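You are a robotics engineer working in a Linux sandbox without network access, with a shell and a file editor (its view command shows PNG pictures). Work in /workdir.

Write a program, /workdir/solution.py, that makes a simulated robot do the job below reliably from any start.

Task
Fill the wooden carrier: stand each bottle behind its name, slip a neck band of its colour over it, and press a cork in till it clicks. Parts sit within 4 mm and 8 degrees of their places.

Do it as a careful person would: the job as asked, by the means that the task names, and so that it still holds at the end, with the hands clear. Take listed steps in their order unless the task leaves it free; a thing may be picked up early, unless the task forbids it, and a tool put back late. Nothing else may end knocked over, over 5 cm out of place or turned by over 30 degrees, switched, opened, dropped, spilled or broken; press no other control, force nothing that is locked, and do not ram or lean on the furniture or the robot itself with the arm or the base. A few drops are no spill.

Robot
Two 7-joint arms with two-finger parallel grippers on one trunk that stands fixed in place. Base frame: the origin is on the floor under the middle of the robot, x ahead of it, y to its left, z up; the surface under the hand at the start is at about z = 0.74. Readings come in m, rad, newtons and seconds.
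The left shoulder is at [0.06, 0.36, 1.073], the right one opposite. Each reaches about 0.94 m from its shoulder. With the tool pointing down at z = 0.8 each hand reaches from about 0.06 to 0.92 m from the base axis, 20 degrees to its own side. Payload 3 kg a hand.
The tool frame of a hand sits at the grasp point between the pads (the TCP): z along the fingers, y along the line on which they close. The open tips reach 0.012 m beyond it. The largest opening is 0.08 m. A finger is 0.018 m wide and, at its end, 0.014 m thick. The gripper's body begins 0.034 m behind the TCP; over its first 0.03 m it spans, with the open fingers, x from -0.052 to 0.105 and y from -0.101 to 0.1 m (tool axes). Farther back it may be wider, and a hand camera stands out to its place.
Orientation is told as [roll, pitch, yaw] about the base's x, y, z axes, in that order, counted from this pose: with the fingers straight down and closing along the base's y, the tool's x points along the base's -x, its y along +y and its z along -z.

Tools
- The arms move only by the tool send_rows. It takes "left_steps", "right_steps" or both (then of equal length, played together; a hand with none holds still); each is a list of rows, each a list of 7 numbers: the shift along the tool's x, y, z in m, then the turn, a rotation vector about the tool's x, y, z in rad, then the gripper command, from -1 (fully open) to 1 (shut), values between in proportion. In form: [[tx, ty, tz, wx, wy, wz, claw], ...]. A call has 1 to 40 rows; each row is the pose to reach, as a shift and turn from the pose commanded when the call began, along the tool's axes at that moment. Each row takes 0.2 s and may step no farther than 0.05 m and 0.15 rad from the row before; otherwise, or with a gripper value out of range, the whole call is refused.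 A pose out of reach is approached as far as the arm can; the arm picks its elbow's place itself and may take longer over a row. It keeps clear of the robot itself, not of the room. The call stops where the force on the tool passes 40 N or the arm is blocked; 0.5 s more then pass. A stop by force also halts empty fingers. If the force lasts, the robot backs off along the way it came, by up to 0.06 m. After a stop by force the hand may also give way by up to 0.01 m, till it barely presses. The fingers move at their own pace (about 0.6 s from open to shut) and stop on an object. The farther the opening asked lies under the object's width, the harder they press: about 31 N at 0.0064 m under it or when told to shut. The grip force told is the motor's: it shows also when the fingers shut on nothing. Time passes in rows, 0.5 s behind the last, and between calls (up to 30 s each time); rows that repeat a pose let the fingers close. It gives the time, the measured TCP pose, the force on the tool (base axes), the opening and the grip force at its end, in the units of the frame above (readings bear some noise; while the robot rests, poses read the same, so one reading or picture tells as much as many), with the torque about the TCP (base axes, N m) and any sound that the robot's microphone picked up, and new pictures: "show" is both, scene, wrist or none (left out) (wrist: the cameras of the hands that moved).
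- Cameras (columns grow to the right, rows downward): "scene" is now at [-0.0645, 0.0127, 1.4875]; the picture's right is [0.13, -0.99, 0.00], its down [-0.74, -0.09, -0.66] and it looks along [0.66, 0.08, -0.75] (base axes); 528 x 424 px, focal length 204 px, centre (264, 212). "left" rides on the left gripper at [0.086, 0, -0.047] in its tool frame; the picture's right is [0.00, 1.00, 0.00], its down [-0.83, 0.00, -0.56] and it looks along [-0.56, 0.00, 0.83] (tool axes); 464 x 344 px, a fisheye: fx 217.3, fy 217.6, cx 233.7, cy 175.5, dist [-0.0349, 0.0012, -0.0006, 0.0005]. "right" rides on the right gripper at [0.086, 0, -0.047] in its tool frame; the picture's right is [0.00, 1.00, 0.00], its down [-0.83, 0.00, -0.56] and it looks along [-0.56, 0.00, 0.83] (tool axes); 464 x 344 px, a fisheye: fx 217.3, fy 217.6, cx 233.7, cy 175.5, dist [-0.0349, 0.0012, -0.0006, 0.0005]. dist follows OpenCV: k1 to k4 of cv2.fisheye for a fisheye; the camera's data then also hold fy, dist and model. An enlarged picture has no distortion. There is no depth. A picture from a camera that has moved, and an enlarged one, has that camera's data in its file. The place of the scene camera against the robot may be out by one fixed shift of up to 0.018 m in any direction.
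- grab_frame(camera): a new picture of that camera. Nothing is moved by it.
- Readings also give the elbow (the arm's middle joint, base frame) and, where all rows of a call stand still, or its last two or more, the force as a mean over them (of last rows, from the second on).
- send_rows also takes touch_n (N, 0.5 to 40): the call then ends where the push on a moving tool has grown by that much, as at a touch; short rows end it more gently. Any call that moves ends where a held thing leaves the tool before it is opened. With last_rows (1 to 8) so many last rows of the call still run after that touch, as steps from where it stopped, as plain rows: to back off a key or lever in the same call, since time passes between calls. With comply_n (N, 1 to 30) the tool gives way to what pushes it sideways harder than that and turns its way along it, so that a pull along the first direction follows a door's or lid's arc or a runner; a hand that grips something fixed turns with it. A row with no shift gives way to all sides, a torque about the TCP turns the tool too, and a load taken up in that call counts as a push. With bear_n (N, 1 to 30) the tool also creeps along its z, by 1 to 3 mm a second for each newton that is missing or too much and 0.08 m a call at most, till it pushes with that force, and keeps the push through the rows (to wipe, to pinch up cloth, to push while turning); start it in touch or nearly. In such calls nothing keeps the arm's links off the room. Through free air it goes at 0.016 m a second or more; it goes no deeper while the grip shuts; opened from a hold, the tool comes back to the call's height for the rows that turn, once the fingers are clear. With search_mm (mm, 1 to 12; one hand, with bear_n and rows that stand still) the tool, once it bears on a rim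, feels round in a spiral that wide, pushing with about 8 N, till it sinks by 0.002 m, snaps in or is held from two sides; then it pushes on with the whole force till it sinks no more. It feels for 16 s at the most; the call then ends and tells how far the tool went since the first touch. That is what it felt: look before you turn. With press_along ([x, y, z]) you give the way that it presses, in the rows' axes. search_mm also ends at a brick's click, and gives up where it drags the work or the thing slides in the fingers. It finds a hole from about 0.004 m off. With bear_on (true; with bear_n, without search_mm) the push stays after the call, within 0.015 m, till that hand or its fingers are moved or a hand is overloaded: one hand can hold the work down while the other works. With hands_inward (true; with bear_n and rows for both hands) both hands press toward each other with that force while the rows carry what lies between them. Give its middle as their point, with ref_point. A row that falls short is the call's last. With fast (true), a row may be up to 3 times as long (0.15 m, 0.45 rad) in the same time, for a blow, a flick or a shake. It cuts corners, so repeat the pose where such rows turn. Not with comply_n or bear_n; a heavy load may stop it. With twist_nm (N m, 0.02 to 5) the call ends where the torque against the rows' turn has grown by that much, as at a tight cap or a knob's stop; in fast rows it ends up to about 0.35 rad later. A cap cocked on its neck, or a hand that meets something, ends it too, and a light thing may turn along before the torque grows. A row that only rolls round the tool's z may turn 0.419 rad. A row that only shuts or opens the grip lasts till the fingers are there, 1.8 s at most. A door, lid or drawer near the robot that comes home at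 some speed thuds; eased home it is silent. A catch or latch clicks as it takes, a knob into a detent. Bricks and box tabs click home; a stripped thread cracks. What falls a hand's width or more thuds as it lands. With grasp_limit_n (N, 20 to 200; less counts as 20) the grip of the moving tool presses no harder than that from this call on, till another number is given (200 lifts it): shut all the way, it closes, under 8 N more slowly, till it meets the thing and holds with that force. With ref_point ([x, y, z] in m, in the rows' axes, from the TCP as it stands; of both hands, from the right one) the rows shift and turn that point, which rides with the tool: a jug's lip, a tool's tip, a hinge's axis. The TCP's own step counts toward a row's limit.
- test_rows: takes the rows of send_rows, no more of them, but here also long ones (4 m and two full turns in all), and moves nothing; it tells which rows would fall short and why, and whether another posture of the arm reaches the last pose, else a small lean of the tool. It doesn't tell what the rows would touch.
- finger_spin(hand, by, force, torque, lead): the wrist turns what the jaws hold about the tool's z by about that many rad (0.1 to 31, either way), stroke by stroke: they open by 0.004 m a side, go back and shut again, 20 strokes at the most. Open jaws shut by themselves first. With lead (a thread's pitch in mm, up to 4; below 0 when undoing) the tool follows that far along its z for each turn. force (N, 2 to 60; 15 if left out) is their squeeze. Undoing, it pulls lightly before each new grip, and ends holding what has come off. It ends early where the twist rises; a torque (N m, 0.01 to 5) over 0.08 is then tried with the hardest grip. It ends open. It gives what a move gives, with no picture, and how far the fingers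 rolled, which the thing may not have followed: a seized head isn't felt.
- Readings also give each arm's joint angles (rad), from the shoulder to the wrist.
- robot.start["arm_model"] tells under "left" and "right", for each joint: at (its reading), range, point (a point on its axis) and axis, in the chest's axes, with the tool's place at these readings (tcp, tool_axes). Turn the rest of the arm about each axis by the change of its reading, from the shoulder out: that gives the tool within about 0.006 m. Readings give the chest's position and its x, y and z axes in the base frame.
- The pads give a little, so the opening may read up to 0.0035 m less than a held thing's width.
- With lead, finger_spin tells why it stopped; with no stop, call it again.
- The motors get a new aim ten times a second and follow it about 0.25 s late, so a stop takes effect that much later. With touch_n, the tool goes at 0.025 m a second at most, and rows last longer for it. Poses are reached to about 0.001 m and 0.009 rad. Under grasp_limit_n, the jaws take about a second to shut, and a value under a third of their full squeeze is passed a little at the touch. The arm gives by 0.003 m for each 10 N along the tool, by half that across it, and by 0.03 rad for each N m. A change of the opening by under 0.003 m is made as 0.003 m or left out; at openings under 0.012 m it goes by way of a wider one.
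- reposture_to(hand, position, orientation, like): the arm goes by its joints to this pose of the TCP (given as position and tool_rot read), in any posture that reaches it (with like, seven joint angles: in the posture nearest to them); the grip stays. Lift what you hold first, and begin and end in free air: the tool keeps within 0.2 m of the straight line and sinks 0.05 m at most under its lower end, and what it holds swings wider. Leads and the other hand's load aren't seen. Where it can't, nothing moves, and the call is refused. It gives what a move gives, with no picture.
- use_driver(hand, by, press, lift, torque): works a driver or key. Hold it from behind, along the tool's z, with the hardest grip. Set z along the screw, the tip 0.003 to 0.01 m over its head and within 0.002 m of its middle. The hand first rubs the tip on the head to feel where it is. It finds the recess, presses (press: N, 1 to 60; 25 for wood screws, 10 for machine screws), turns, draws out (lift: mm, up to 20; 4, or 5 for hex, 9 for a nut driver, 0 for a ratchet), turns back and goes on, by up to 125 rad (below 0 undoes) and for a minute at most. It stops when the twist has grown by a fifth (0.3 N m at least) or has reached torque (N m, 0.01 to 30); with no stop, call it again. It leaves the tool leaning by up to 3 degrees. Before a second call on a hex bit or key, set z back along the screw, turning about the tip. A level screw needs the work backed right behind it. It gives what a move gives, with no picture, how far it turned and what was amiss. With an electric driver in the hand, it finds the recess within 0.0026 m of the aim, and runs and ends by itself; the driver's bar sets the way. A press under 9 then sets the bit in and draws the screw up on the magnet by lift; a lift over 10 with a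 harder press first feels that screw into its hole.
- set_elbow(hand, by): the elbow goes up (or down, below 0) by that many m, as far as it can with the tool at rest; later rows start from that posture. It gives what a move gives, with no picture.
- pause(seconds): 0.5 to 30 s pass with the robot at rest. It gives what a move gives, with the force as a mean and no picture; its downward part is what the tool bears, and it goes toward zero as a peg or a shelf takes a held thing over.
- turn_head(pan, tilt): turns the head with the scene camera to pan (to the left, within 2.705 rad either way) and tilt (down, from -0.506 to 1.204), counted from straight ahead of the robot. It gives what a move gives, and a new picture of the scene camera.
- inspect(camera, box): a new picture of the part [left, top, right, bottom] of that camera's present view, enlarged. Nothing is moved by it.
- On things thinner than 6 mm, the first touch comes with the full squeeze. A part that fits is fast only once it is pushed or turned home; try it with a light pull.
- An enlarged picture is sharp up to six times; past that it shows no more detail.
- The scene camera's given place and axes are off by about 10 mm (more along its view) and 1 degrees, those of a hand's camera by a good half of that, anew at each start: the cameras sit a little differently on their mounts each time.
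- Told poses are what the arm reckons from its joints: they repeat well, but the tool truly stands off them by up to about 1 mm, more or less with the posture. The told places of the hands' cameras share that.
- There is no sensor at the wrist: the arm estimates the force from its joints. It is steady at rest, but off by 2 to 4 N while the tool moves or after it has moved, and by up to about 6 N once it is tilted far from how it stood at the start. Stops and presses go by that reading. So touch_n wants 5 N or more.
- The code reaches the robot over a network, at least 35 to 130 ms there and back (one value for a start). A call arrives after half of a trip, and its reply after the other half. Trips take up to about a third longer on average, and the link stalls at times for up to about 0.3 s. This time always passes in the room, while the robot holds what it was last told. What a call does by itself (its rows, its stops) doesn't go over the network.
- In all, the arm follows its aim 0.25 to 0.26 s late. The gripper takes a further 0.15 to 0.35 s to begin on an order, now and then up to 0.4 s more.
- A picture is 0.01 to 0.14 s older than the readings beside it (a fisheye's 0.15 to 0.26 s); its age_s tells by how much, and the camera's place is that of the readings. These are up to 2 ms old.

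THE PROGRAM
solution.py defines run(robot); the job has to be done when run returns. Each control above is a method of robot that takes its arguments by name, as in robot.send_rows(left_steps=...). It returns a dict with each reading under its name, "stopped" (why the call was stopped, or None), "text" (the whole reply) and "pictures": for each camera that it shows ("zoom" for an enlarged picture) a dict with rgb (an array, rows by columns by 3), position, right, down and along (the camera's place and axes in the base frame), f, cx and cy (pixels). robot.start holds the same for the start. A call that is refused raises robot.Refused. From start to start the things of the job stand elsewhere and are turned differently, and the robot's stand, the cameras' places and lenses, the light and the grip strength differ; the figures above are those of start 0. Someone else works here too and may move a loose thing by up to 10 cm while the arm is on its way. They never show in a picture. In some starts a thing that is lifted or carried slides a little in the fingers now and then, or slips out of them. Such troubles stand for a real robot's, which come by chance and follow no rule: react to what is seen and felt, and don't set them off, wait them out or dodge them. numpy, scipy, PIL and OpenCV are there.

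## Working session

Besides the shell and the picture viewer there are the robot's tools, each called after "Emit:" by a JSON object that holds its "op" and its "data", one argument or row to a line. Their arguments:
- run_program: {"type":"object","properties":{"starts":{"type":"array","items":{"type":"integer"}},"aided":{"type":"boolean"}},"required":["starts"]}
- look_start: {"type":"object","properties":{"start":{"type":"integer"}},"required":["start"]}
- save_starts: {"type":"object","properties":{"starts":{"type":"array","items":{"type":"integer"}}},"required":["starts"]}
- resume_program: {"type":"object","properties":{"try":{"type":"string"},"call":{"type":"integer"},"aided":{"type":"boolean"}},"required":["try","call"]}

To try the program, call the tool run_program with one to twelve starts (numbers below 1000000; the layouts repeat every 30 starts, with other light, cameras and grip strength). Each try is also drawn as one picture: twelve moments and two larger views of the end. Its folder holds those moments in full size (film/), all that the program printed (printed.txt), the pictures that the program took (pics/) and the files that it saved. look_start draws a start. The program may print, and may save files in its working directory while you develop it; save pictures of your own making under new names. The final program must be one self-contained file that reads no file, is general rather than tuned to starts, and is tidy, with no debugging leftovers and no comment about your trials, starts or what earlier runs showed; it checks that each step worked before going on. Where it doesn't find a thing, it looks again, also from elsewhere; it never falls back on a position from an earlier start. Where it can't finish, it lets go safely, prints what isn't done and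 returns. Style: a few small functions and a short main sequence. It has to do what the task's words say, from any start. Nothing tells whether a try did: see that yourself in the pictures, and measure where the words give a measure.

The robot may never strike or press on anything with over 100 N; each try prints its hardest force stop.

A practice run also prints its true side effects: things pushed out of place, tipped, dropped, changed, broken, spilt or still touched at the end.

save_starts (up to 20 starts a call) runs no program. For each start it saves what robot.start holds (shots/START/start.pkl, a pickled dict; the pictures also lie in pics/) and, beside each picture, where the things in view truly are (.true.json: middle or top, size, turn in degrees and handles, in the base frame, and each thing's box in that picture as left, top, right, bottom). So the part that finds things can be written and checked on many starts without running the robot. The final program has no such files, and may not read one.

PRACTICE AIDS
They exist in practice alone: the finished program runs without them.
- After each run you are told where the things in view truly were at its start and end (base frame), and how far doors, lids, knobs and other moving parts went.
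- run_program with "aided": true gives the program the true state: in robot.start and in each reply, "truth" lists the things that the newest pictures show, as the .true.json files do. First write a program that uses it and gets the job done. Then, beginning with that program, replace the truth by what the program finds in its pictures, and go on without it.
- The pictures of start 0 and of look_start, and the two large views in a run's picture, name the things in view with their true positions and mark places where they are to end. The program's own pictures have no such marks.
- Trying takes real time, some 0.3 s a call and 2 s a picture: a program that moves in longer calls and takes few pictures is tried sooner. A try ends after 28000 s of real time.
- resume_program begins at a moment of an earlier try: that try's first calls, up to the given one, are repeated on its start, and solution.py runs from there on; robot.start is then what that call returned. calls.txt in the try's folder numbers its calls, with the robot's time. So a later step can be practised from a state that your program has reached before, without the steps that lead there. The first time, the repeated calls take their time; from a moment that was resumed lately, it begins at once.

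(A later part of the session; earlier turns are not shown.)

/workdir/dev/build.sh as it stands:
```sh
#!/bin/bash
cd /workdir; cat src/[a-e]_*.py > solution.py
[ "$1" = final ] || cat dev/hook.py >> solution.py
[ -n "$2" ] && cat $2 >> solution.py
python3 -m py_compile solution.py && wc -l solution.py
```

```bash
cd /workdir && sed -n 300,580p src/e_job.py; cat dev/hook.py
```

```text
    grip, down = held.kind.grip, -UP @ pose[1]
    fits = [refine(view, held, IN_HAND, grip)]
    if fits[0].score < 0.7:     # it may have slid down, or turned as well
        for drop in np.arange(0.003, 0.02, 0.003):
            fits.append(refine(view, replace(held, foot=held.foot + drop * down), SLID, grip))
        for angle in np.radians([0, 10, -10, 20, -20, 32, -32, 45, -45]):
            axis = turn([0, angle, 0]) @ held.axis
            guess = slide(view, replace(held, foot=held.at(grip) - grip * axis, axis=axis), 0.012)
            fits.append(refine(view, centred(guess), TURNED, grip))
    fit = max(fits, key=lambda fit: fit.score - 0.6 * np.linalg.norm(fit.axis - held.axis)
              - 30 * np.linalg.norm(np.cross(fit.at(grip) - held.at(grip), down)))
    if fit.score > 0.4:
        view.strip = np.inf
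        arm.held = replace(refine(view, fit, SIDEWAYS), score=fit.score)


# ---------------------------------------------------------------- placing

HOVER = 0.018
NUDGES = [np.zeros(3)] * 2 + list(spin(np.radians([90, 270, 210, 30, 330, 150])) @ [0.002, 0, 0])


def holding_at(arm, point, z, rotation=None):
    """The pose that has the held part upright, its foot over the point at height z."""
    rotation = righted(arm.held, arm.pose[1] if rotation is None else rotation)
    return np.r_[point[:2], z] - rotation @ arm.held.foot, rotation


def carry(arm, way, height):
    """Brings the held part to that height over the pose of a way to put it, and returns the pose."""
    cost, pose = way
    if cost == np.inf:
        raise Setback(f"there is no room to put the {arm.held.kind.name} down as it is held")
    arm.travel((pose[0] + height * UP, pose[1]), hanging=np.linalg.norm(arm.held.foot) + 0.005)
    return pose


def hover(bench, arm, slot):
    kind = arm.held.kind
    way = way_to_put(arm, arm.held, bench.seated(kind, slot).foot, bench.obstacles(without=slot))
    carry(arm, way, kind.entry + HOVER - kind.seat)


def lower(arm, target):
    """Lowers the held part over the target until it touches, and tells whether it went in."""
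    kind = arm.held.kind
    arm.move(*(holding_at(arm, target, z) for z in (kind.entry + 0.005, kind.seat - 0.003)), step=0.005, touch=7)
    check_grip(arm)
    return in_base(arm.held, arm.pose).foot[2] < kind.seat + 0.01


def let_go(arm):
    arm.set_fingers(arm.held.kind.opening)
    arm.held = None
    arm.rise(arm.pose[0][2] + 0.04, settle=3)


def set_down(bench, arm):
    """Puts the held part on a free spot of the table, as near upright as it can be."""
    spot = bench.free_spot(arm, arm.pose[0])
    for _ in range(3):
        axis = arm.held.axis
        position, rotation = carry(arm, way_to_rest(arm, arm.held, spot, bench.obstacles()), 0.04)
        measure_held(arm)
        if np.linalg.norm(arm.held.axis - axis) < 0.07:
            break
    arm.move((position + 0.03 * UP, rotation), (position - 0.006 * UP, rotation), step=0.005, touch=7)
    check_grip(arm)
    bench.loose.append(replace(in_base(arm.held, (position, rotation)), score=0.6))
    let_go(arm)


def line_up(bench, arm, slot):
    """Measures the held part and its slot until the one hangs straight over the other."""
    kind = arm.held.kind
    for _ in range(3):
        view = measure_carrier(bench, arm, slot_point(bench.carrier, slot, DECK + 0.015))
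        bottle = bench.seated(BOTTLE, slot)
        fit = bottle if kind is BOTTLE else refine(view, bottle, IN_HOLE)
        target = fit.foot if fit.score > 0.5 else bottle.foot
        measure_held(arm)
        part, lean = in_base(arm.held, arm.pose), np.arccos(np.clip(-arm.held.axis[2], -1, 1))
        if np.hypot(*(part.foot - target)[:2]) < 0.002 and np.hypot(*part.axis[:2]) < 0.035:
            break
        if lean > 0.55:
            raise Setback(f"the {kind.name} has turned in the fingers")
        if np.hypot(*part.axis[:2]) > 0.1:
            hover(bench, arm, slot)
        else:
            arm.move(holding_at(arm, target, kind.entry + HOVER), step=0.01, settle=3)
    return target


def insert(bench, arm, slot):
    """Brings the held part home. Where it catches on the rim, it is lifted and aimed again."""
    kind = arm.held.kind
    bench.tried.add((kind, slot))
    hover(bench, arm, slot)
    for nudge in NUDGES:
        target = line_up(bench, arm, slot)
        if lower(arm, target + nudge):
            break
        arm.move(holding_at(arm, target, kind.entry + HOVER), step=0.01, settle=3)
    else:
        raise Setback(f"the {kind.name} does not go into its place")
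    let_go(arm)
    part = bench.seated(kind, slot)
    if not shows(arm.look(part.middle, 0.045), part):
        raise Setback(f"the {kind.name} does not show in its place")


def shows(view, part):
    fit = refine(view, part, ON_NECK if part.kind is CORK else IN_HOLE)
    return fit.score > 0.3 and np.linalg.norm(fit.foot - part.foot) < 0.006


def press(bench, arm, slot):
    """Presses on the cork's head with the shut fingertips until it clicks."""
    cork, around = bench.seated(CORK, slot), bench.obstacles(without=slot)
    ways = {tilt: easiest(arm, *grasps(cork, tilt)[0], 0, around) for tilt in TILTS[:9]}
    cost, pose = ways[min(ways, key=lambda tilt: ways[tilt][0] + 3 * abs(tilt))]
    if cost == np.inf:
        raise Setback("there is no room to press the cork")
    rotation, arm.opening = pose[1], 0
    top = cork.at(0.028) - 0.012 * rotation[:, 2]
    arm.travel((top + 0.04 * UP, rotation), settle=0)
    arm.move((top + 0.025 * UP, rotation), (top + 0.006 * UP, rotation), step=0.005, touch=7)
    for force in (25, 32, 37):
        arm.move((top - 0.03 * UP, rotation), step=0.003, touch=force)
        if "snap" in str(arm.reading.get("heard")):
            break
    else:
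        raise Setback("the cork does not click")
    arm.rise(top[2] + 0.03)


def shift_carrier(bench, goal):
    """Lifts the empty carrier by the wood between its middle holes, and stands it at the goal."""
    def hold(frame, height=0.0):
        return frame.at(0, 0, DECK - 0.004 + height), attitude(frame.yaw - arm.sign * np.pi / 2, 0)

    arm = bench.use(bench.nearest_arm((bench.place or bench.carrier).at(0, 0, DECK)))
    arm.opening = 0.036
    arm.travel(hold(bench.carrier, 0.05))
    measure_carrier(bench, arm, bench.carrier.at(0, 0, DECK))
    if arm.move(hold(bench.carrier, 0.02), hold(bench.carrier), step=0.005, touch=7):
        raise Setback("the fingers do not get into the carrier's holes")
    arm.set_fingers(0)
    bench.place = bench.place or bench.carrier
    try:
        if abs(arm.width - (HOLE_PITCH - 2 * HOLE_RADIUS)) > 0.004:
            raise Setback("the carrier is not in the fingers")
        arm.travel(hold(goal, 0.02), hanging=0.045)
        bench.carrier = goal
    finally:
        arm.move((np.r_[arm.pose[0][:2], DECK - 0.01], arm.pose[1]), step=0.005, touch=8)
        arm.set_fingers(0.036)
    arm.rise(DECK + 0.046, settle=3)
    measure_carrier(bench, arm, goal.at(0, 0, DECK))
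    return True


# ---------------------------------------------------------------- the job

def recover(bench):
    """After a setback: puts down what is held, gets the hand clear, and looks for what was lost."""
    arm = bench.busy
    for _ in range(2):
        with suppress(*bench.troubles):
            if has_hold(arm):
                set_down(bench, arm)
    with suppress(*bench.troubles):
        if has_hold(arm):
            arm.move((np.r_[arm.pose[0][:2], TABLE], arm.pose[1]), step=0.005, touch=7)
        lost, arm.held = arm.held, None
        arm.set_fingers(arm.opening or min(arm.width + 0.016, FULL_OPENING))
        arm.rise(CLEAR + 0.05)
        if lost:
            bench.note(arm.visit(np.r_[arm.pose[0][:2], TABLE], 0.4, 0.2))


def persist(bench, step, *arguments, tries=12):
    """Repeats a step until it returns True, with a recovery after every setback."""
    for _ in range(tries):
        try:
            if step(bench, *arguments):
                return True
        except bench.troubles as setback:
            print(f"Setback: {setback}")
            recover(bench)
    return False


def free_one_cork(bench):
    """Moves to a free spot one cork that the hand could not get at once the carrier is filled;
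    if the carrier is in the way even now, it is stood aside. True if no such cork is left."""
    search(bench, CORK, "cork", count=len(SLOTS), rounds=1)
    filled = bench.supposing(carrier=bench.place or bench.carrier, home=STEPS)
    for cork in bench.known(CORK, "cork"):
        later = best_plan(filled, [cork]).cost
        now = best_plan(bench, [cork]).cost if later > RELAY + 1.5 else later
        if now > CRAMPED + 1.5:
            aside = spot_for_carrier(bench, filled.carrier)
            if best_plan(bench.supposing(carrier=aside), [cork]).cost < now - 1:
                shift_carrier(bench, aside)
                return False
        if now < np.inf and later > min(now + 0.4, CRAMPED):
            set_down(bench, take(bench, [cork]).arm)
            return False
    return True


def spot_for_carrier(bench, place):
    middle = place.at(0, 0, TABLE)
    footprint = np.array(list(product(np.linspace(-1, 1, 5), np.linspace(-1, 1, 7), [0]))) * (*CARRIER_HALF, 0)
    return Frame(*bench.free_spot(bench.nearest_arm(middle), middle, footprint @ spin(-place.yaw))[:2], place.yaw)


def clear_behind(bench):
    """Gets the corks out from behind the carrier while it is empty, and leaves it where it stood."""
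    persist(bench, free_one_cork)
    if bench.place and not persist(bench, shift_carrier, bench.place, tries=4):
        print("Not done: the carrier is not back in its place.")


def got_home(bench, part):
    """Whether the part is in its place after all, seen from one side or the other."""
    arm = bench.use(bench.nearest_arm(part.foot))
    return any(shows(arm.visit(part.middle, 0.2, 0.045, twist), part) for twist in (0.6, -0.6))


def bring(bench, kind, slot):
    """Takes one part from the table to its place. False if it got only to a free spot, to be taken anew."""
    part = bench.seated(kind, slot)
    if not ((kind, slot) in bench.tried and got_home(bench, part)):
        search(bench, kind, part.paint)
        parts = bench.known(kind, part.paint) or bench.known(kind, part.paint, 0)
        if not parts:
            print(f"No {kind.name} is to be seen for the {slot_name(slot)} hole.")
            return True
        plan = take(bench, parts, slot)
        if not plan.direct:
            set_down(bench, plan.arm)
            return False
        insert(bench, plan.arm, slot)
    if kind is CORK:
        press(bench, bench.busy, slot)
    bench.home.add((kind, slot))
    return True


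def bring_all(bench, kind, upon=None):
    """Brings a part to each slot that has the kind it goes upon; a slot that fails gets a second turn."""
    for slot in SLOTS * 2:
        if (kind, slot) not in bench.home and (upon is None or (upon, slot) in bench.home):
            persist(bench, bring, kind, slot)


def finish(bench):
    """Gets the hand clear and tells what is not done."""
    with suppress(*bench.troubles):
        bench.busy.park()
    for kind, slot in STEPS:
        if (kind, slot) not in bench.home:
            print(f"Not done: the {kind.name} at the {slot_name(slot)} hole.")


def run(robot):
    bench = Bench(robot)
    if persist(bench, survey, tries=3):
        clear_behind(bench)
        bring_all(bench, BOTTLE)
        bring_all(bench, BAND, upon=BOTTLE)
        bring_all(bench, CORK, upon=BAND)
    finish(bench)


# ======== dev hook
import pickle as _pk, sys as _sys, time as _time, traceback as _tb
_F=open('log.txt','w'); _LOOKS=[]; _T=[0.0]; _B=[None]; _N=[0]
def _log(*a): print('%6.1f'%_T[0],*a,file=_F,flush=True)
def _mm(v): return np.round(np.asarray(v,float)*1e3,1).tolist()
def _pp(p): return 'None' if p is None else '%s/%s foot%s ax%s s%.2f'%(p.kind.name,p.paint,_mm(p.foot),np.round(np.degrees(p.axis[:2]),1).tolist()+[round(float(p.axis[2]),1)],p.score)
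def _ser(p): return None if p is None else (p.kind.name,p.paint,p.foot.copy(),p.axis.copy(),p.score)
def _state():
    b=_B[0]; f=lambda x:x and astuple(x)
    return dict(carrier=f(b.carrier),rack=f(b.rack),card=f(b.card),names=dict(b.names),loose=[_ser(p) for p in b.loose],home=[(k.name,s) for k,s in b.home])
def _safe(f,*a):
    try: f(*a)
    except Exception as e: _log('HOOKERR',repr(e))
def _wrap(owner,name,after=None,before=None):
    fn=owner[name] if isinstance(owner,dict) else getattr(owner,name)
    def w(*a,**k):
        if before: _safe(before,*a)
        r=fn(*a,**k)
        if after: _safe(after,r,*a)
        return r
    owner.__setitem__(name,w) if isinstance(owner,dict) else setattr(owner,name,w)
def _who():
    return [f.name for f in _tb.extract_stack() if f.name not in('w','<lambda>','_who','<listcomp>') and not f.name.startswith('_')][::-1]
def _sent(r,arm,rows,**k):
    d=arm.reading; _T[0]=d['time_s']; _N[0]+=1; p,R=arm.pose
    extra=[l[:250] for l in d['text'].split('\n') if 'joints allow' not in l and not l.startswith(('left_','right_','chest','head ','time','stops so','truth','stopped in row')) and l.strip()]
    st=d['stopped'] or ''
    _log(' #%d'%_N[0],arm.side[0],[w for w in _who() if w not in('move','send','travel')][0],len(rows),_mm(p),'tw%.0f tl%.0f'%(np.degrees(arm.twist(p,R)),np.degrees(np.arcsin(-R[2,0]))),'F',d[arm.side+'_ft_force'],'w',arm.width,'q',np.round(d[arm.side+'_joint angles'],1).tolist(),'TOUCH' if 'as much as was asked' in st else st[:150],*extra)
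def _looked(v,arm,point,radius):
    _N[0]+=1
    _LOOKS.append(dict(n=_N[0],who=_who()[:3],side=arm.side,pic={k:x for k,x in v.picture.items() if k!='rgb'},png=cv2.imencode('.png',v.picture['rgb'])[1],grey=arm.grey,mount=arm.mount.copy(),pose=arm.pose,point=point,held=_ser(arm.held),state=_state()))
    _log(' #%d'%_N[0],'look',len(_LOOKS)-1,_who()[:2])
_G=globals()
_wrap(Arm,'send',_sent); _wrap(Arm,'look',_looked)
_wrap(Bench,'__init__',lambda r,b,robot:_B.__setitem__(0,b))
_wrap(_G,'calibrate',lambda r,*a:_log('calib',_mm(r[0]),_mm(astuple(r[1])),round(r[2],2)))
_wrap(_G,'locate',lambda r,*a:_log('locate',a[1],_mm(astuple(r[0])),round(r[1],2)))
_wrap(_G,'survey',lambda r,b:(_log('names',b.names),[_log('  ',_pp(p)) for p in b.loose],_pk.dump(_state(),open('survey.pkl','wb'))))
_wrap(_G,'best_plan',lambda r,b,parts,slot=None,*a:_who()[0]!='best_plan' and (slot or r.cost>6.5 or _who()[0]=='plan_for') and _log('plan',slot,'cost %.2f'%r.cost,r.arm and r.arm.side,_pp(r.part),r.arm and 'tw%.0f tl%.0f'%(np.degrees(r.arm.twist(*r.pose)),np.degrees(np.arcsin(-r.pose[1][2,0]))),r.direct))
_wrap(_G,'identify',lambda r,*a:'approach' in _who()[:1] and _log('REIDENT',_pp(r)))
_wrap(_G,'proven',lambda r,v,p,*a:'approach' in _who()[:1] and _log('seen',_pp(r),'d',_mm(r.foot-p.foot)))
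_wrap(_G,'refine',lambda r,v,p,*a:_who()[0] in('line_up','shows') and _log('refine',_who()[0],_pp(r),'d',_mm(r.foot-p.foot)))
_H=[None]
_wrap(_G,'measure_held',lambda r,arm:_log('refine measure_held',_pp(arm.held) if arm.held is not _H[0] else 'NOFIT s0.00','d',_mm(arm.held.foot-_H[0].foot)),lambda arm:_H.__setitem__(0,arm.held))
_wrap(_G,'track_carrier',lambda r,v,c,b:_log('track',_mm(np.subtract(astuple(r[0]),astuple(c))),round(r[1],2)))
_wrap(_G,'lower',lambda r,arm,pt,*a,**k:_log('LOWERED',arm.held.kind.name,'over seat',_mm(in_base(arm.held,arm.pose).foot[2]-arm.held.kind.seat),'off',_mm((in_base(arm.held,arm.pose).foot-pt)[:2])))
_wrap(_G,'way_to_rest',lambda r,arm,held,*a:_who()[0]=='set_down' and _log('rest cost %.1f'%r[0],_pp(held),r[1] and _pp(in_base(held,r[1]))))
_wrap(_G,'bring',before=lambda b,k,s:_log('=== BRING',k.name,s))
_wrap(Setback,'__init__',before=lambda s,*a:_log('SETBACK',*a))
_run=run
def run(robot):
    t0=_time.process_time()
    try: _run(robot)
    except BaseException:
        _log(_tb.format_exc()); print('CRASH',_tb.format_exc().splitlines()[-1][:150])
    finally:
        _pk.dump(_LOOKS,open('looks.pkl','wb')); _log('END cpu',round(_time.process_time()-t0,1))
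```

```bash
cd /workdir && cp -r src src_030 && dev/build.sh dev && cat dev/sum.py && cat dev/_drop.py && ls
```

```text
1389 solution.py
import sys,re,glob,ast
for d in sorted(sum([glob.glob(f'/workdir/runs/{a}*') for a in sys.argv[1:]],[])):
    print('==',d.split('/')[-1])
    for l in open(d+'/log.txt'):
        l=l.rstrip()
        if 'refine measure_held' in l:
            dd=ast.literal_eval(l.split(' d ')[1]); s=float(re.search(r' s([\d.]+) d',l)[1])
            if max(map(abs,dd))>2.5 or s<0.6: print(l[:130])
        elif 'LOWERED' in l:
            z=float(l.split()[5])
            if abs(z)>2.5 and z>-50: print(l)
        elif 'refine shows' in l:
            if float(re.search(r' s([\d.]+) d',l)[1])<0.6: print(l[:130])
        elif any(k in l for k in('SETBACK','Error','thud','fell','left the','END')): print(l[:200])
_send=Arm.send; _D={'n':0,'at':None}
def _dropping(arm,rows,**k):
    if _D['at'] is None:
        rng=np.random.default_rng(int(abs(arm.robot.start['left_position'][0]*1e4+arm.robot.start['right_position'][1]*1e5))+_SEED)
        _D['at']=sorted(int(rng.uniform(a,b)) for a,b in _SPANS)
    if arm.held is None or arm.opening or len(rows)<2 or not has_hold(arm): return _send(arm,rows,**k)
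    if not _D['at'] or _D['n']+len(rows)<=_D['at'][0]:
        _D['n']+=len(rows); return _send(arm,rows,**k)
    m=max(_D['at'].pop(0)-_D['n'],1); _D['n']+=m
    _send(arm,rows[:m],**k)
    if arm.reading['stopped']: return
    arm.set_fingers(arm.held.kind.opening); arm.set_fingers(0)
    _log('DROP',arm.held.kind.name,_mm(arm.pose[0])); print('DROP',arm.held.kind.name,np.round(arm.pose[0],2))
    arm.reading['stopped']='emulated slip'
Arm.send=_dropping
_SEED=1; _SPANS=((0,400),(420,520),(520,620))
__pycache__
dev
pics
runs
shots
solution.py
src
src_018
src_021
src_026
src_030
start0
```

Emit:
{"op": "run_program", "data": {
  "starts": [90,91,92,93,94,95,96,97,98,99,100,101]
}}

```text
start 90: the program ran to its end; ended at 615 s after 341 calls; force stops 0; side effects: none; picture: runs/030_start90/film.png
truly, at the start (base frame, m): wooden carrier middle [0.732, 0.094, 0.767], turned -85.0 degrees; cherry cordial bottle middle [0.705, 0.353, 0.8], turned -68.0 degrees; neck band middle [0.601, -0.054, 0.748], turned -67.0 degrees; cherry cordial bottle middle [0.568, 0.274, 0.8], turned -106.0 degrees; neck band middle [0.551, 0.127, 0.748], turned -6.0 degrees; quince cordial bottle middle [0.866, 0.32, 0.8], turned -58.0 degrees; neck band middle [0.528, 0.075, 0.748], turned -86.0 degrees; quince cordial bottle middle [0.713, 0.269, 0.8], turned -79.0 degrees; neck band middle [0.49, -0.105, 0.748], turned -79.0 degrees; mint cordial bottle middle [0.625, 0.374, 0.8], turned -74.0 degrees; neck band middle [0.572, 0.194, 0.748], turned -71.0 degrees; mint cordial bottle middle [0.783, 0.277, 0.8], turned -103.0 degrees; neck band middle [0.559, 0.015, 0.748], turned -101.0 degrees; cork stopper middle [0.477, 0.07, 0.754], turned -6.0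 degrees; cork stopper middle [0.463, 0.143, 0.754], turned 45.0 degrees; cork stopper middle [0.876, -0.067, 0.754], turned 113.0 degrees
truly, at the end (base frame, m): wooden carrier middle [0.732, 0.094, 0.767], turned -85.0 degrees; cherry cordial bottle middle [0.761, 0.164, 0.811], turned -91.0 degrees; neck band middle [0.76, 0.163, 0.847], turned -83.0 degrees; cherry cordial bottle middle [0.693, 0.159, 0.811], turned -122.0 degrees; neck band middle [0.692, 0.157, 0.847], turned -13.0 degrees; quince cordial bottle middle [0.699, 0.09, 0.811], turned -81.0 degrees; neck band middle [0.699, 0.089, 0.847], turned -154.0 degrees; quince cordial bottle middle [0.766, 0.097, 0.811], turned -95.0 degrees; neck band middle [0.766, 0.097, 0.847], turned -64.0 degrees; mint cordial bottle middle [0.704, 0.023, 0.811], turned -105.0 degrees; neck band middle [0.704, 0.023, 0.847], turned -85.0 degrees; mint cordial bottle middle [0.772, 0.029, 0.811], turned -117.0 degrees; neck band middle [0.772, 0.029, 0.847], turned -68.0 degrees; cork stopper middle [0.766, 0.097, 0.87], turned 2.0 degrees; cork stopper middle [0.772, 0.029, 0.87], turned 53.0 degrees; cork stopper middle [0.693, 0.159, 0.87], turned 163.0 degrees
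Setback: the band is not where it was
Setback: the band is not where it was

start 91: the program ran to its end; ended at 557 s after 321 calls; force stops 0; side effects: none; picture: runs/030_start91/film.png
truly, at the start (base frame, m): wooden carrier middle [0.669, 0.093, 0.767], turned -86.0 degrees; cherry cordial bottle middle [0.649, 0.376, 0.8], turned -76.0 degrees; neck band middle [0.484, -0.037, 0.748], turned -94.0 degrees; cherry cordial bottle middle [0.505, 0.272, 0.8], turned -103.0 degrees; neck band middle [0.518, 0.127, 0.748], turned 105.0 degrees; quince cordial bottle middle [0.736, 0.393, 0.8], turned -53.0 degrees; neck band middle [0.545, 0.072, 0.748], turned -94.0 degrees; quince cordial bottle middle [0.615, 0.273, 0.8], turned -115.0 degrees; neck band middle [0.479, -0.164, 0.748], turned -93.0 degrees; mint cordial bottle middle [0.525, 0.345, 0.8], turned -63.0 degrees; neck band middle [0.437, 0.114, 0.748], turned -97.0 degrees; mint cordial bottle middle [0.741, 0.294, 0.8], turned -71.0 degrees; neck band middle [0.462, 0.028, 0.748], turned 177.0 degrees; cork stopper middle [0.567, -0.131, 0.754], turned -116.0 degrees; cork stopper middle [0.546, -0.242, 0.754], turned -11.0 degrees; cork stopper middle [0.836, -0.127, 0.754], turned 61.0 degrees
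truly, at the end (base frame, m): wooden carrier middle [0.669, 0.093, 0.767], turned -86.0 degrees; cherry cordial bottle middle [0.697, 0.163, 0.811], turned -90.0 degrees; neck band middle [0.696, 0.163, 0.847], turned -79.0 degrees; cherry cordial bottle middle [0.63, 0.158, 0.811], turned -118.0 degrees; neck band middle [0.629, 0.157, 0.847], turned 91.0 degrees; quince cordial bottle middle [0.635, 0.09, 0.811], turned -74.0 degrees; neck band middle [0.636, 0.089, 0.847], turned -124.0 degrees; quince cordial bottle middle [0.703, 0.095, 0.811], turned -130.0 degrees; neck band middle [0.704, 0.094, 0.847], turned -69.0 degrees; mint cordial bottle middle [0.707, 0.027, 0.811], turned -93.0 degrees; neck band middle [0.641, 0.024, 0.847], turned -96.0 degrees; mint cordial bottle middle [0.641, 0.023, 0.811], turned -95.0 degrees; neck band middle [0.708, 0.028, 0.847], turned -175.0 degrees; cork stopper middle [0.697, 0.163, 0.87], turned -146.0 degrees; cork stopper middle [0.641, 0.023, 0.87], turned 3.0 degrees; cork stopper middle [0.635, 0.09, 0.87], turned 90.0 degrees

start 92: the program ran to its end; ended at 550 s after 316 calls; force stops 0; side effects: none; picture: runs/030_start92/film.png
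truly, at the start (base frame, m): wooden carrier middle [0.645, 0.2, 0.767], turned -90.0 degrees; cherry cordial bottle middle [0.649, 0.468, 0.8], turned -71.0 degrees; neck band middle [0.529, -0.009, 0.748], turned -108.0 degrees; cherry cordial bottle middle [0.492, 0.372, 0.8], turned -107.0 degrees; neck band middle [0.456, 0.186, 0.748], turned -157.0 degrees; quince cordial bottle middle [0.721, 0.493, 0.8], turned -71.0 degrees; neck band middle [0.515, 0.171, 0.748], turned -98.0 degrees; quince cordial bottle middle [0.646, 0.38, 0.8], turned -85.0 degrees; neck band middle [0.536, -0.13, 0.748], turned -79.0 degrees; mint cordial bottle middle [0.568, 0.378, 0.8], turned -68.0 degrees; neck band middle [0.44, 0.254, 0.748], turned -89.0 degrees; mint cordial bottle middle [0.713, 0.363, 0.8], turned -94.0 degrees; neck band middle [0.478, 0.107, 0.748], turned -94.0 degrees; cork stopper middle [0.652, -0.158, 0.754], turned 61.0 degrees; cork stopper middle [0.779, 0.043, 0.754], turned -47.0 degrees; cork stopper middle [0.802, 0.154, 0.754], turned 143.0 degrees
truly, at the end (base frame, m): wooden carrier middle [0.645, 0.2, 0.767], turned -90.0 degrees; cherry cordial bottle middle [0.611, 0.268, 0.811], turned -86.0 degrees; neck band middle [0.612, 0.268, 0.847], turned -93.0 degrees; cherry cordial bottle middle [0.68, 0.268, 0.811], turned -114.0 degrees; neck band middle [0.681, 0.268, 0.847], turned -172.0 degrees; quince cordial bottle middle [0.611, 0.201, 0.811], turned -101.0 degrees; neck band middle [0.61, 0.201, 0.847], turned -128.0 degrees; quince cordial bottle middle [0.679, 0.2, 0.811], turned -99.0 degrees; neck band middle [0.679, 0.202, 0.847], turned -72.0 degrees; mint cordial bottle middle [0.611, 0.132, 0.811], turned -91.0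 degrees; neck band middle [0.679, 0.133, 0.847], turned -104.0 degrees; mint cordial bottle middle [0.679, 0.133, 0.811], turned -117.0 degrees; neck band middle [0.611, 0.133, 0.847], turned -94.0 degrees; cork stopper middle [0.611, 0.268, 0.87], turned 93.0 degrees; cork stopper middle [0.68, 0.268, 0.87], turned -77.0 degrees; cork stopper middle [0.611, 0.132, 0.87], turned 83.0 degrees
Setback: the cork is not where it was
Setback: the cork is not where it was

start 93: the program ran to its end; ended at 642 s after 345 calls; force stops 0; side effects: none; picture: runs/030_start93/film.png
truly, at the start (base frame, m): wooden carrier middle [0.65, 0.148, 0.767], turned -89.0 degrees; cherry cordial bottle middle [0.659, 0.445, 0.8], turned -71.0 degrees; neck band middle [0.504, -0.005, 0.748], turned -103.0 degrees; cherry cordial bottle middle [0.505, 0.32, 0.8], turned -108.0 degrees; neck band middle [0.463, 0.139, 0.748], turned -101.0 degrees; quince cordial bottle middle [0.801, 0.317, 0.8], turned -82.0 degrees; neck band middle [0.527, 0.153, 0.748], turned -77.0 degrees; quince cordial bottle middle [0.665, 0.352, 0.8], turned -97.0 degrees; neck band middle [0.463, -0.162, 0.748], turned -131.0 degrees; mint cordial bottle middle [0.524, 0.394, 0.8], turned -65.0 degrees; neck band middle [0.506, 0.235, 0.748], turned -104.0 degrees; mint cordial bottle middle [0.776, 0.252, 0.8], turned -97.0 degrees; neck band middle [0.524, 0.05, 0.748], turned 178.0 degrees; cork stopper middle [0.786, 0.169, 0.754], turned 15.0 degrees; cork stopper middle [0.576, -0.236, 0.754], turned -70.0 degrees; cork stopper middle [0.802, 0.09, 0.754], turned -8.0 degrees
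truly, at the end (base frame, m): wooden carrier middle [0.65, 0.148, 0.767], turned -89.0 degrees; cherry cordial bottle middle [0.683, 0.216, 0.811], turned -102.0 degrees; neck band middle [0.616, 0.215, 0.847], turned -118.0 degrees; cherry cordial bottle middle [0.616, 0.215, 0.811], turned -116.0 degrees; neck band middle [0.684, 0.215, 0.847], turned -109.0 degrees; quince cordial bottle middle [0.617, 0.147, 0.811], turned -104.0 degrees; neck band middle [0.617, 0.146, 0.847], turned -115.0 degrees; quince cordial bottle middle [0.684, 0.148, 0.811], turned -120.0 degrees; neck band middle [0.684, 0.147, 0.847], turned -115.0 degrees; mint cordial bottle middle [0.685, 0.08, 0.811], turned -95.0 degrees; neck band middle [0.685, 0.079, 0.847], turned -119.0 degrees; mint cordial bottle middle [0.618, 0.079, 0.811], turned -119.0 degrees; neck band middle [0.619, 0.078, 0.847], turned 125.0 degrees; cork stopper middle [0.685, 0.08, 0.87], turned 23.0 degrees; cork stopper middle [0.618, 0.079, 0.87], turned -47.0 degrees; cork stopper middle [0.683, 0.216, 0.87], turned -17.0 degrees

start 94: the program ran to its end; ended at 617 s after 347 calls; force stops 0; side effects: none; picture: runs/030_start94/film.png
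truly, at the start (base frame, m): wooden carrier middle [0.695, 0.15, 0.767], turned -90.0 degrees; cherry cordial bottle middle [0.706, 0.423, 0.8], turned -86.0 degrees; neck band middle [0.562, -0.024, 0.748], turned -117.0 degrees; cherry cordial bottle middle [0.618, 0.316, 0.8], turned -111.0 degrees; neck band middle [0.551, 0.202, 0.748], turned -113.0 degrees; quince cordial bottle middle [0.812, 0.404, 0.8], turned -78.0 degrees; neck band middle [0.565, 0.121, 0.748], turned -21.0 degrees; quince cordial bottle middle [0.697, 0.316, 0.8], turned -99.0 degrees; neck band middle [0.567, -0.124, 0.748], turned -148.0 degrees; mint cordial bottle middle [0.578, 0.43, 0.8], turned -70.0 degrees; neck band middle [0.475, 0.226, 0.748], turned -120.0 degrees; mint cordial bottle middle [0.823, 0.329, 0.8], turned -100.0 degrees; neck band middle [0.575, 0.038, 0.748], turned -90.0 degrees; cork stopper middle [0.844, 0.133, 0.754], turned 16.0 degrees; cork stopper middle [0.833, 0.211, 0.754], turned 117.0 degrees; cork stopper middle [0.618, -0.031, 0.754], turned -78.0 degrees
truly, at the end (base frame, m): wooden carrier middle [0.695, 0.15, 0.767], turned -90.0 degrees; cherry cordial bottle middle [0.73, 0.219, 0.811], turned -116.0 degrees; neck band middle [0.661, 0.217, 0.847], turned -147.0 degrees; cherry cordial bottle middle [0.661, 0.218, 0.811], turned -119.0 degrees; neck band middle [0.73, 0.218, 0.847], turned -135.0 degrees; quince cordial bottle middle [0.728, 0.149, 0.811], turned -101.0 degrees; neck band middle [0.661, 0.15, 0.847], turned -51.0 degrees; quince cordial bottle middle [0.661, 0.149, 0.811], turned -114.0 degrees; neck band middle [0.728, 0.15, 0.847], turned -141.0 degrees; mint cordial bottle middle [0.729, 0.081, 0.811],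 turned -100.0 degrees; neck band middle [0.73, 0.081, 0.847], turned -156.0 degrees; mint cordial bottle middle [0.662, 0.082, 0.811], turned -122.0 degrees; neck band middle [0.663, 0.081, 0.847], turned -157.0 degrees; cork stopper middle [0.729, 0.081, 0.87], turned 6.0 degrees; cork stopper middle [0.661, 0.149, 0.87], turned 100.0 degrees; cork stopper middle [0.661, 0.218, 0.87], turned -114.0 degrees

start 95: the program ran to its end; ended at 80 s after 40 calls; force stops 0; side effects: none; picture: runs/030_start95/film.png
truly, at the start (base frame, m): wooden carrier middle [0.753, -0.011, 0.767], turned -91.0 degrees; cherry cordial bottle middle [0.759, 0.28, 0.8], turned -82.0 degrees; neck band middle [0.514, -0.065, 0.748], turned -78.0 degrees; cherry cordial bottle middle [0.623, 0.172, 0.8], turned -102.0 degrees; neck band middle [0.626, 0.035, 0.748], turned -109.0 degrees; quince cordial bottle middle [0.826, 0.259, 0.8], turned -99.0 degrees; neck band middle [0.623, -0.038, 0.748], turned -90.0 degrees; quince cordial bottle middle [0.693, 0.155, 0.8], turned -77.0 degrees; neck band middle [0.536, -0.201, 0.748], turned -76.0 degrees; mint cordial bottle middle [0.691, 0.265, 0.8], turned -100.0 degrees; neck band middle [0.619, 0.104, 0.748], turned 170.0 degrees; mint cordial bottle middle [0.834, 0.167, 0.8], turned -86.0 degrees; neck band middle [0.587, -0.132, 0.748], turned -102.0 degrees; cork stopper middle [0.561, 0.07, 0.754], turned -56.0 degrees; cork stopper middle [0.649, -0.326, 0.754], turned -45.0 degrees; cork stopper middle [0.892, -0.198, 0.754], turned -172.0 degrees
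truly, at the end (base frame, m): wooden carrier middle [0.753, -0.011, 0.767], turned -91.0 degrees; cherry cordial bottle middle [0.759, 0.28, 0.8], turned -82.0 degrees; neck band middle [0.514, -0.065, 0.748], turned -78.0 degrees; cherry cordial bottle middle [0.623, 0.172, 0.8], turned -102.0 degrees; neck band middle [0.626, 0.035, 0.748], turned -109.0 degrees; quince cordial bottle middle [0.826, 0.259, 0.8], turned -99.0 degrees; neck band middle [0.623, -0.038, 0.748], turned -90.0 degrees; quince cordial bottle middle [0.693, 0.155, 0.8], turned -77.0 degrees; neck band middle [0.536, -0.201, 0.748], turned -76.0 degrees; mint cordial bottle middle [0.691, 0.265, 0.8], turned -100.0 degrees; neck band middle [0.619, 0.104, 0.748], turned 170.0 degrees; mint cordial bottle middle [0.834, 0.167, 0.8], turned -86.0 degrees; neck band middle [0.587, -0.132, 0.748], turned -102.0 degrees; cork stopper middle [0.561, 0.07, 0.754], turned -56.0 degrees; cork stopper middle [0.649, -0.326, 0.754], turned -45.0 degrees; cork stopper middle [0.892, -0.198, 0.754], turned -172.0 degrees
Setback: the carrier is not to be seen
Setback: the carrier is not to be seen
Setback: the carrier is not to be seen
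Not done: the bottle at the rear right hole.
Not done: the bottle at the rear middle hole.
Not done: the bottle at the rear left hole.
Not done: the bottle at the front right hole.
Not done: the bottle at the front middle hole.
Not done: the bottle at the front left hole.
Not done: the band at the rear right hole.
Not done: the band at the rear middle hole.
Not done: the band at the rear left hole.
Not done: the band at the front right hole.
Not done: the band at the front middle hole.
Not done: the band at the front left hole.
Not done: the cork at the rear right hole.
Not done: the cork at the rear middle hole.
Not done: the cork at the rear left hole.
Not done: the cork at the front right hole.
Not done: the cork at the front middle hole.
Not done: the cork at the front left hole.

start 96: the program ran to its end; ended at 565 s after 314 calls; force stops 0; side effects: none; picture: runs/030_start96/film.png
truly, at the start (base frame, m): wooden carrier middle [0.7, 0.041, 0.767], turned -89.0 degrees; cherry cordial bottle middle [0.718, 0.33, 0.8], turned -85.0 degrees; neck band middle [0.592, -0.135, 0.748], turned -77.0 degrees; cherry cordial bottle middle [0.543, 0.226, 0.8], turned -134.0 degrees; neck band middle [0.535, 0.091, 0.748], turned -58.0 degrees; quince cordial bottle middle [0.799, 0.302, 0.8], turned -98.0 degrees; neck band middle [0.57, 0.034, 0.748], turned -85.0 degrees; quince cordial bottle middle [0.717, 0.223, 0.8], turned -107.0 degrees; neck band middle [0.537, -0.257, 0.748], turned -31.0 degrees; mint cordial bottle middle [0.638, 0.274, 0.8], turned -54.0 degrees; neck band middle [0.556, 0.149, 0.748], turned -90.0 degrees; mint cordial bottle middle [0.831, 0.23, 0.8], turned -21.0 degrees; neck band middle [0.583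, -0.068, 0.748], turned -89.0 degrees; cork stopper middle [0.476, 0.129, 0.754], turned -164.0 degrees; cork stopper middle [0.825, -0.246, 0.754], turned -51.0 degrees; cork stopper middle [0.832, -0.062, 0.754], turned 38.0 degrees
truly, at the end (base frame, m): wooden carrier middle [0.7, 0.041, 0.767], turned -89.0 degrees; cherry cordial bottle middle [0.665, 0.109, 0.811], turned -107.0 degrees; neck band middle [0.665, 0.109, 0.847], turned -61.0 degrees; cherry cordial bottle middle [0.732, 0.11, 0.811], turned -141.0 degrees; neck band middle [0.734, 0.109, 0.847], turned -66.0 degrees; quince cordial bottle middle [0.734, 0.042, 0.811], turned -113.0 degrees; neck band middle [0.735, 0.04, 0.847], turned -115.0 degrees; quince cordial bottle middle [0.666, 0.041, 0.811], turned -121.0 degrees; neck band middle [0.667, 0.04, 0.847], turned -8.0 degrees; mint cordial bottle middle [0.735, -0.026, 0.811], turned -76.0 degrees; neck band middle [0.735, -0.027, 0.847], turned -136.0 degrees; mint cordial bottle middle [0.668, -0.027, 0.811], turned -43.0 degrees; neck band middle [0.669, -0.028, 0.847], turned -150.0 degrees; cork stopper middle [0.732, 0.11, 0.87], turned -179.0 degrees; cork stopper middle [0.735, -0.026, 0.87], turned -29.0 degrees; cork stopper middle [0.665, 0.109, 0.87], turned 173.0 degrees

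start 97: the program ran to its end; ended at 709 s after 404 calls; force stops 0; side effects: none; picture: runs/030_start97/film.png
truly, at the start (base frame, m): wooden carrier middle [0.745, 0.05, 0.767], turned -90.0 degrees; cherry cordial bottle middle [0.753, 0.299, 0.8], turned -70.0 degrees; neck band middle [0.542, -0.036, 0.748], turned -77.0 degrees; cherry cordial bottle middle [0.608, 0.218, 0.8], turned 152.0 degrees; neck band middle [0.586, 0.086, 0.748], turned -89.0 degrees; quince cordial bottle middle [0.92, 0.284, 0.8], turned 95.0 degrees; neck band middle [0.63, 0.023, 0.748], turned -100.0 degrees; quince cordial bottle middle [0.685, 0.229, 0.8], turned -87.0 degrees; neck band middle [0.612, -0.204, 0.748], turned -73.0 degrees; mint cordial bottle middle [0.632, 0.32, 0.8], turned -79.0 degrees; neck band middle [0.607, 0.15, 0.748], turned -101.0 degrees; mint cordial bottle middle [0.888, 0.124, 0.8], turned -85.0 degrees; neck band middle [0.571, 0.034, 0.748], turned -85.0 degrees; cork stopper middle [0.87, 0.023, 0.754], turned -153.0 degrees; cork stopper middle [0.886, -0.251, 0.754], turned 128.0 degrees; cork stopper middle [0.546, -0.208, 0.754], turned 11.0 degrees
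truly, at the end (base frame, m): wooden carrier middle [0.744, 0.05, 0.767], turned -90.0 degrees; cherry cordial bottle middle [0.711, 0.119, 0.811], turned -85.0 degrees; neck band middle [0.78, 0.12, 0.847], turned -77.0 degrees; cherry cordial bottle middle [0.779, 0.12, 0.811], turned 145.0 degrees; neck band middle [0.71, 0.117, 0.847], turned -97.0 degrees; quince cordial bottle middle [0.711, 0.051, 0.811], turned 79.0 degrees; neck band middle [0.711, 0.049, 0.847], turned -135.0 degrees; quince cordial bottle middle [0.778, 0.05, 0.811], turned -94.0 degrees; neck band middle [0.779, 0.05, 0.847], turned -65.0 degrees; mint cordial bottle middle [0.778, -0.017, 0.811], turned -94.0 degrees; neck band middle [0.779, -0.017, 0.847], turned -124.0 degrees; mint cordial bottle middle [0.711, -0.017, 0.811], turned -92.0 degrees; neck band middle [0.712, -0.018, 0.847], turned -152.0 degrees; cork stopper middle [0.778, 0.05, 0.87], turned -17.0 degrees; cork stopper middle [0.711, 0.051, 0.87], turned 158.0 degrees; cork stopper middle [0.779, 0.12, 0.87], turned 25.0 degrees
Setback: the cork does not go into its place

start 98: the program ran to its end; ended at 642 s after 346 calls; force stops 0; side effects: none; picture: runs/030_start98/film.png
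truly, at the start (base frame, m): wooden carrier middle [0.728, 0.093, 0.767], turned -90.0 degrees; cherry cordial bottle middle [0.762, 0.353, 0.8], turned -92.0 degrees; neck band middle [0.611, -0.063, 0.748], turned -97.0 degrees; cherry cordial bottle middle [0.668, 0.271, 0.8], turned -122.0 degrees; neck band middle [0.602, 0.127, 0.748], turned -85.0 degrees; quince cordial bottle middle [0.913, 0.354, 0.8], turned -86.0 degrees; neck band middle [0.604, 0.068, 0.748], turned -99.0 degrees; quince cordial bottle middle [0.762, 0.285, 0.8], turned -99.0 degrees; neck band middle [0.567, -0.17, 0.748], turned 51.0 degrees; mint cordial bottle middle [0.679, 0.382, 0.8], turned -34.0 degrees; neck band middle [0.58, 0.207, 0.748], turned -96.0 degrees; mint cordial bottle middle [0.887, 0.275, 0.8], turned -128.0 degrees; neck band middle [0.607, 0.006, 0.748], turned -72.0 degrees; cork stopper middle [0.534, 0.075, 0.754], turned 67.0 degrees; cork stopper middle [0.876, 0.097, 0.754], turned -20.0 degrees; cork stopper middle [0.634, -0.244, 0.754], turned -94.0 degrees
truly, at the end (base frame, m): wooden carrier middle [0.728, 0.093, 0.767], turned -90.0 degrees; cherry cordial bottle middle [0.761, 0.161, 0.811], turned -115.0 degrees; neck band middle [0.761, 0.161, 0.847], turned -45.0 degrees; cherry cordial bottle middle [0.694, 0.161, 0.811], turned -136.0 degrees; neck band middle [0.694, 0.161, 0.847], turned -113.0 degrees; quince cordial bottle middle [0.694, 0.093, 0.811], turned -108.0 degrees; neck band middle [0.695, 0.092, 0.847], turned -114.0 degrees; quince cordial bottle middle [0.762, 0.094, 0.811], turned -115.0 degrees; neck band middle [0.763, 0.093, 0.847], turned 58.0 degrees; mint cordial bottle middle [0.764, 0.024, 0.811], turned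 -57.0 degrees; neck band middle [0.764, 0.024, 0.847], turned -111.0 degrees; mint cordial bottle middle [0.694, 0.024, 0.811], turned -150.0 degrees; neck band middle [0.696, 0.024, 0.847], turned -109.0 degrees; cork stopper middle [0.694, 0.024, 0.87], turned 67.0 degrees; cork stopper middle [0.764, 0.024, 0.87], turned 148.0 degrees; cork stopper middle [0.694, 0.093, 0.87], turned -72.0 degrees
Setback: the band is not where it was
Setback: the band is not where it was

start 99: the program ran to its end; ended at 599 s after 343 calls; force stops 0; side effects: none; picture: runs/030_start99/film.png
truly, at the start (base frame, m): wooden carrier middle [0.647, 0.087, 0.767], turned -88.0 degrees; cherry cordial bottle middle [0.652, 0.342, 0.8], turned 8.0 degrees; neck band middle [0.479, -0.053, 0.748], turned -107.0 degrees; cherry cordial bottle middle [0.552, 0.268, 0.8], turned -106.0 degrees; neck band middle [0.518, 0.138, 0.748], turned -93.0 degrees; quince cordial bottle middle [0.776, 0.357, 0.8], turned -101.0 degrees; neck band middle [0.505, 0.073, 0.748], turned -119.0 degrees; quince cordial bottle middle [0.626, 0.265, 0.8], turned -101.0 degrees; neck band middle [0.544, -0.108, 0.748], turned -69.0 degrees; mint cordial bottle middle [0.466, 0.272, 0.8], turned -86.0 degrees; neck band middle [0.498, 0.194, 0.748], turned -86.0 degrees; mint cordial bottle middle [0.717, 0.255, 0.8], turned -78.0 degrees; neck band middle [0.476, 0.014, 0.748], turned -101.0 degrees; cork stopper middle [0.398, 0.048, 0.754], turned 24.0 degrees; cork stopper middle [0.766, 0.048, 0.754], turned -67.0 degrees; cork stopper middle [0.458, -0.144, 0.754], turned -161.0 degrees
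truly, at the end (base frame, m): wooden carrier middle [0.647, 0.087, 0.767], turned -88.0 degrees; cherry cordial bottle middle [0.679, 0.157, 0.811], turned -15.0 degrees; neck band middle [0.68, 0.157, 0.847], turned -106.0 degrees; cherry cordial bottle middle [0.611, 0.153, 0.811], turned -121.0 degrees; neck band middle [0.612, 0.153, 0.847], turned -122.0 degrees; quince cordial bottle middle [0.682, 0.089, 0.811], turned -123.0 degrees; neck band middle [0.615, 0.086, 0.847], turned -180.0 degrees; quince cordial bottle middle [0.614, 0.086, 0.811], turned -123.0 degrees; neck band middle [0.682, 0.09, 0.847], turned -114.0 degrees; mint cordial bottle middle [0.617, 0.018, 0.811], turned -101.0 degrees; neck band middle [0.684, 0.021, 0.847], turned -93.0 degrees; mint cordial bottle middle [0.684, 0.021, 0.811], turned -100.0 degrees; neck band middle [0.618, 0.017, 0.847], turned -140.0 degrees; cork stopper middle [0.682, 0.089, 0.87], turned 32.0 degrees; cork stopper middle [0.614, 0.086, 0.87], turned 68.0 degrees; cork stopper middle [0.684, 0.021, 0.87], turned -139.0 degrees
Setback: the cork is not where it was
Setback: the cork is not where it was

start 100: the program ran to its end; ended at 592 s after 335 calls; force stops 0; side effects: none; picture: runs/030_start100/film.png
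truly, at the start (base frame, m): wooden carrier middle [0.69, 0.192, 0.767], turned -87.0 degrees; cherry cordial bottle middle [0.704, 0.477, 0.8], turned -68.0 degrees; neck band middle [0.585, -0.019, 0.748], turned -106.0 degrees; cherry cordial bottle middle [0.621, 0.372, 0.8], turned -123.0 degrees; neck band middle [0.555, 0.26, 0.748], turned -90.0 degrees; quince cordial bottle middle [0.845, 0.369, 0.8], turned -87.0 degrees; neck band middle [0.568, 0.175, 0.748], turned -81.0 degrees; quince cordial bottle middle [0.71, 0.356, 0.8], turned -95.0 degrees; neck band middle [0.522, -0.05, 0.748], turned 173.0 degrees; mint cordial bottle middle [0.524, 0.405, 0.8], turned -70.0 degrees; neck band middle [0.534, 0.33, 0.748], turned -150.0 degrees; mint cordial bottle middle [0.783, 0.39, 0.8], turned -89.0 degrees; neck band middle [0.555, 0.068, 0.748], turned -89.0 degrees; cork stopper middle [0.456, 0.323, 0.754], turned -12.0 degrees; cork stopper middle [0.832, 0.24, 0.754], turned -137.0 degrees; cork stopper middle [0.721, -0.18, 0.754], turned -144.0 degrees
truly, at the end (base frame, m): wooden carrier middle [0.691, 0.192, 0.767], turned -87.0 degrees; cherry cordial bottle middle [0.654, 0.258, 0.811], turned -82.0 degrees; neck band middle [0.655, 0.258, 0.847], turned -91.0 degrees; cherry cordial bottle middle [0.721, 0.262, 0.811], turned -131.0 degrees; neck band middle [0.721, 0.262, 0.847], turned -105.0 degrees; quince cordial bottle middle [0.657, 0.19, 0.811], turned -102.0 degrees; neck band middle [0.657, 0.19, 0.847], turned -118.0 degrees; quince cordial bottle middle [0.724, 0.193, 0.811], turned -111.0 degrees; neck band middle [0.725, 0.194, 0.847], turned -179.0 degrees; mint cordial bottle middle [0.729, 0.127, 0.811], turned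 -100.0 degrees; neck band middle [0.729, 0.127, 0.847], turned -172.0 degrees; mint cordial bottle middle [0.661, 0.122, 0.811], turned -111.0 degrees; neck band middle [0.662, 0.121, 0.847], turned -119.0 degrees; cork stopper middle [0.661, 0.122, 0.87], turned -28.0 degrees; cork stopper middle [0.724, 0.193, 0.87], turned 170.0 degrees; cork stopper middle [0.654, 0.258, 0.87], turned -113.0 degrees

start 101: the program ran to its end; ended at 643 s after 359 calls; force stops 0; side effects: none; picture: runs/030_start101/film.png
truly, at the start (base frame, m): wooden carrier middle [0.707, 0.149, 0.767], turned -84.0 degrees; cherry cordial bottle middle [0.707, 0.419, 0.8], turned -64.0 degrees; neck band middle [0.459, 0.1, 0.748], turned 172.0 degrees; cherry cordial bottle middle [0.58, 0.321, 0.8], turned -101.0 degrees; neck band middle [0.527, 0.198, 0.748], turned -83.0 degrees; quince cordial bottle middle [0.82, 0.419, 0.8], turned -82.0 degrees; neck band middle [0.541, 0.111, 0.748], turned -86.0 degrees; quince cordial bottle middle [0.695, 0.341, 0.8], turned -88.0 degrees; neck band middle [0.587, -0.082, 0.748], turned -129.0 degrees; mint cordial bottle middle [0.624, 0.449, 0.8], turned -83.0 degrees; neck band middle [0.518, 0.267, 0.748], turned 170.0 degrees; mint cordial bottle middle [0.848, 0.193, 0.8], turned -104.0 degrees; neck band middle [0.548, 0.046, 0.748], turned -57.0 degrees; cork stopper middle [0.445, -0.045, 0.754], turned 168.0 degrees; cork stopper middle [0.738, -0.194, 0.752], turned 162.0 degrees; cork stopper middle [0.851, 0.096, 0.754], turned 175.0 degrees
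truly, at the end (base frame, m): wooden carrier middle [0.707, 0.149, 0.767], turned -84.0 degrees; cherry cordial bottle middle [0.735, 0.219, 0.811], turned -86.0 degrees; neck band middle [0.735, 0.219, 0.847], turned 173.0 degrees; cherry cordial bottle middle [0.667, 0.214, 0.811], turned -109.0 degrees; neck band middle [0.667, 0.213, 0.847], turned -90.0 degrees; quince cordial bottle middle [0.674, 0.147, 0.811], turned -112.0 degrees; neck band middle [0.742, 0.151, 0.847], turned -85.0 degrees; quince cordial bottle middle [0.741, 0.152, 0.811], turned -103.0 degrees; neck band middle [0.674, 0.147, 0.847], turned -122.0 degrees; mint cordial bottle middle [0.748, 0.085, 0.811], turned -114.0 degrees; neck band middle [0.682, 0.078, 0.847], turned 162.0 degrees; mint cordial bottle middle [0.681, 0.078, 0.811], turned -112.0 degrees; neck band middle [0.748, 0.083, 0.847], turned -50.0 degrees; cork stopper middle [0.735, 0.219, 0.87], turned 161.0 degrees; cork stopper middle [0.667, 0.214, 0.87], turned 125.0 degrees; cork stopper middle [0.748, 0.085, 0.87], turned -49.0 degrees
Setback: the cork is not where it was
Setback: the cork is not where it was
```

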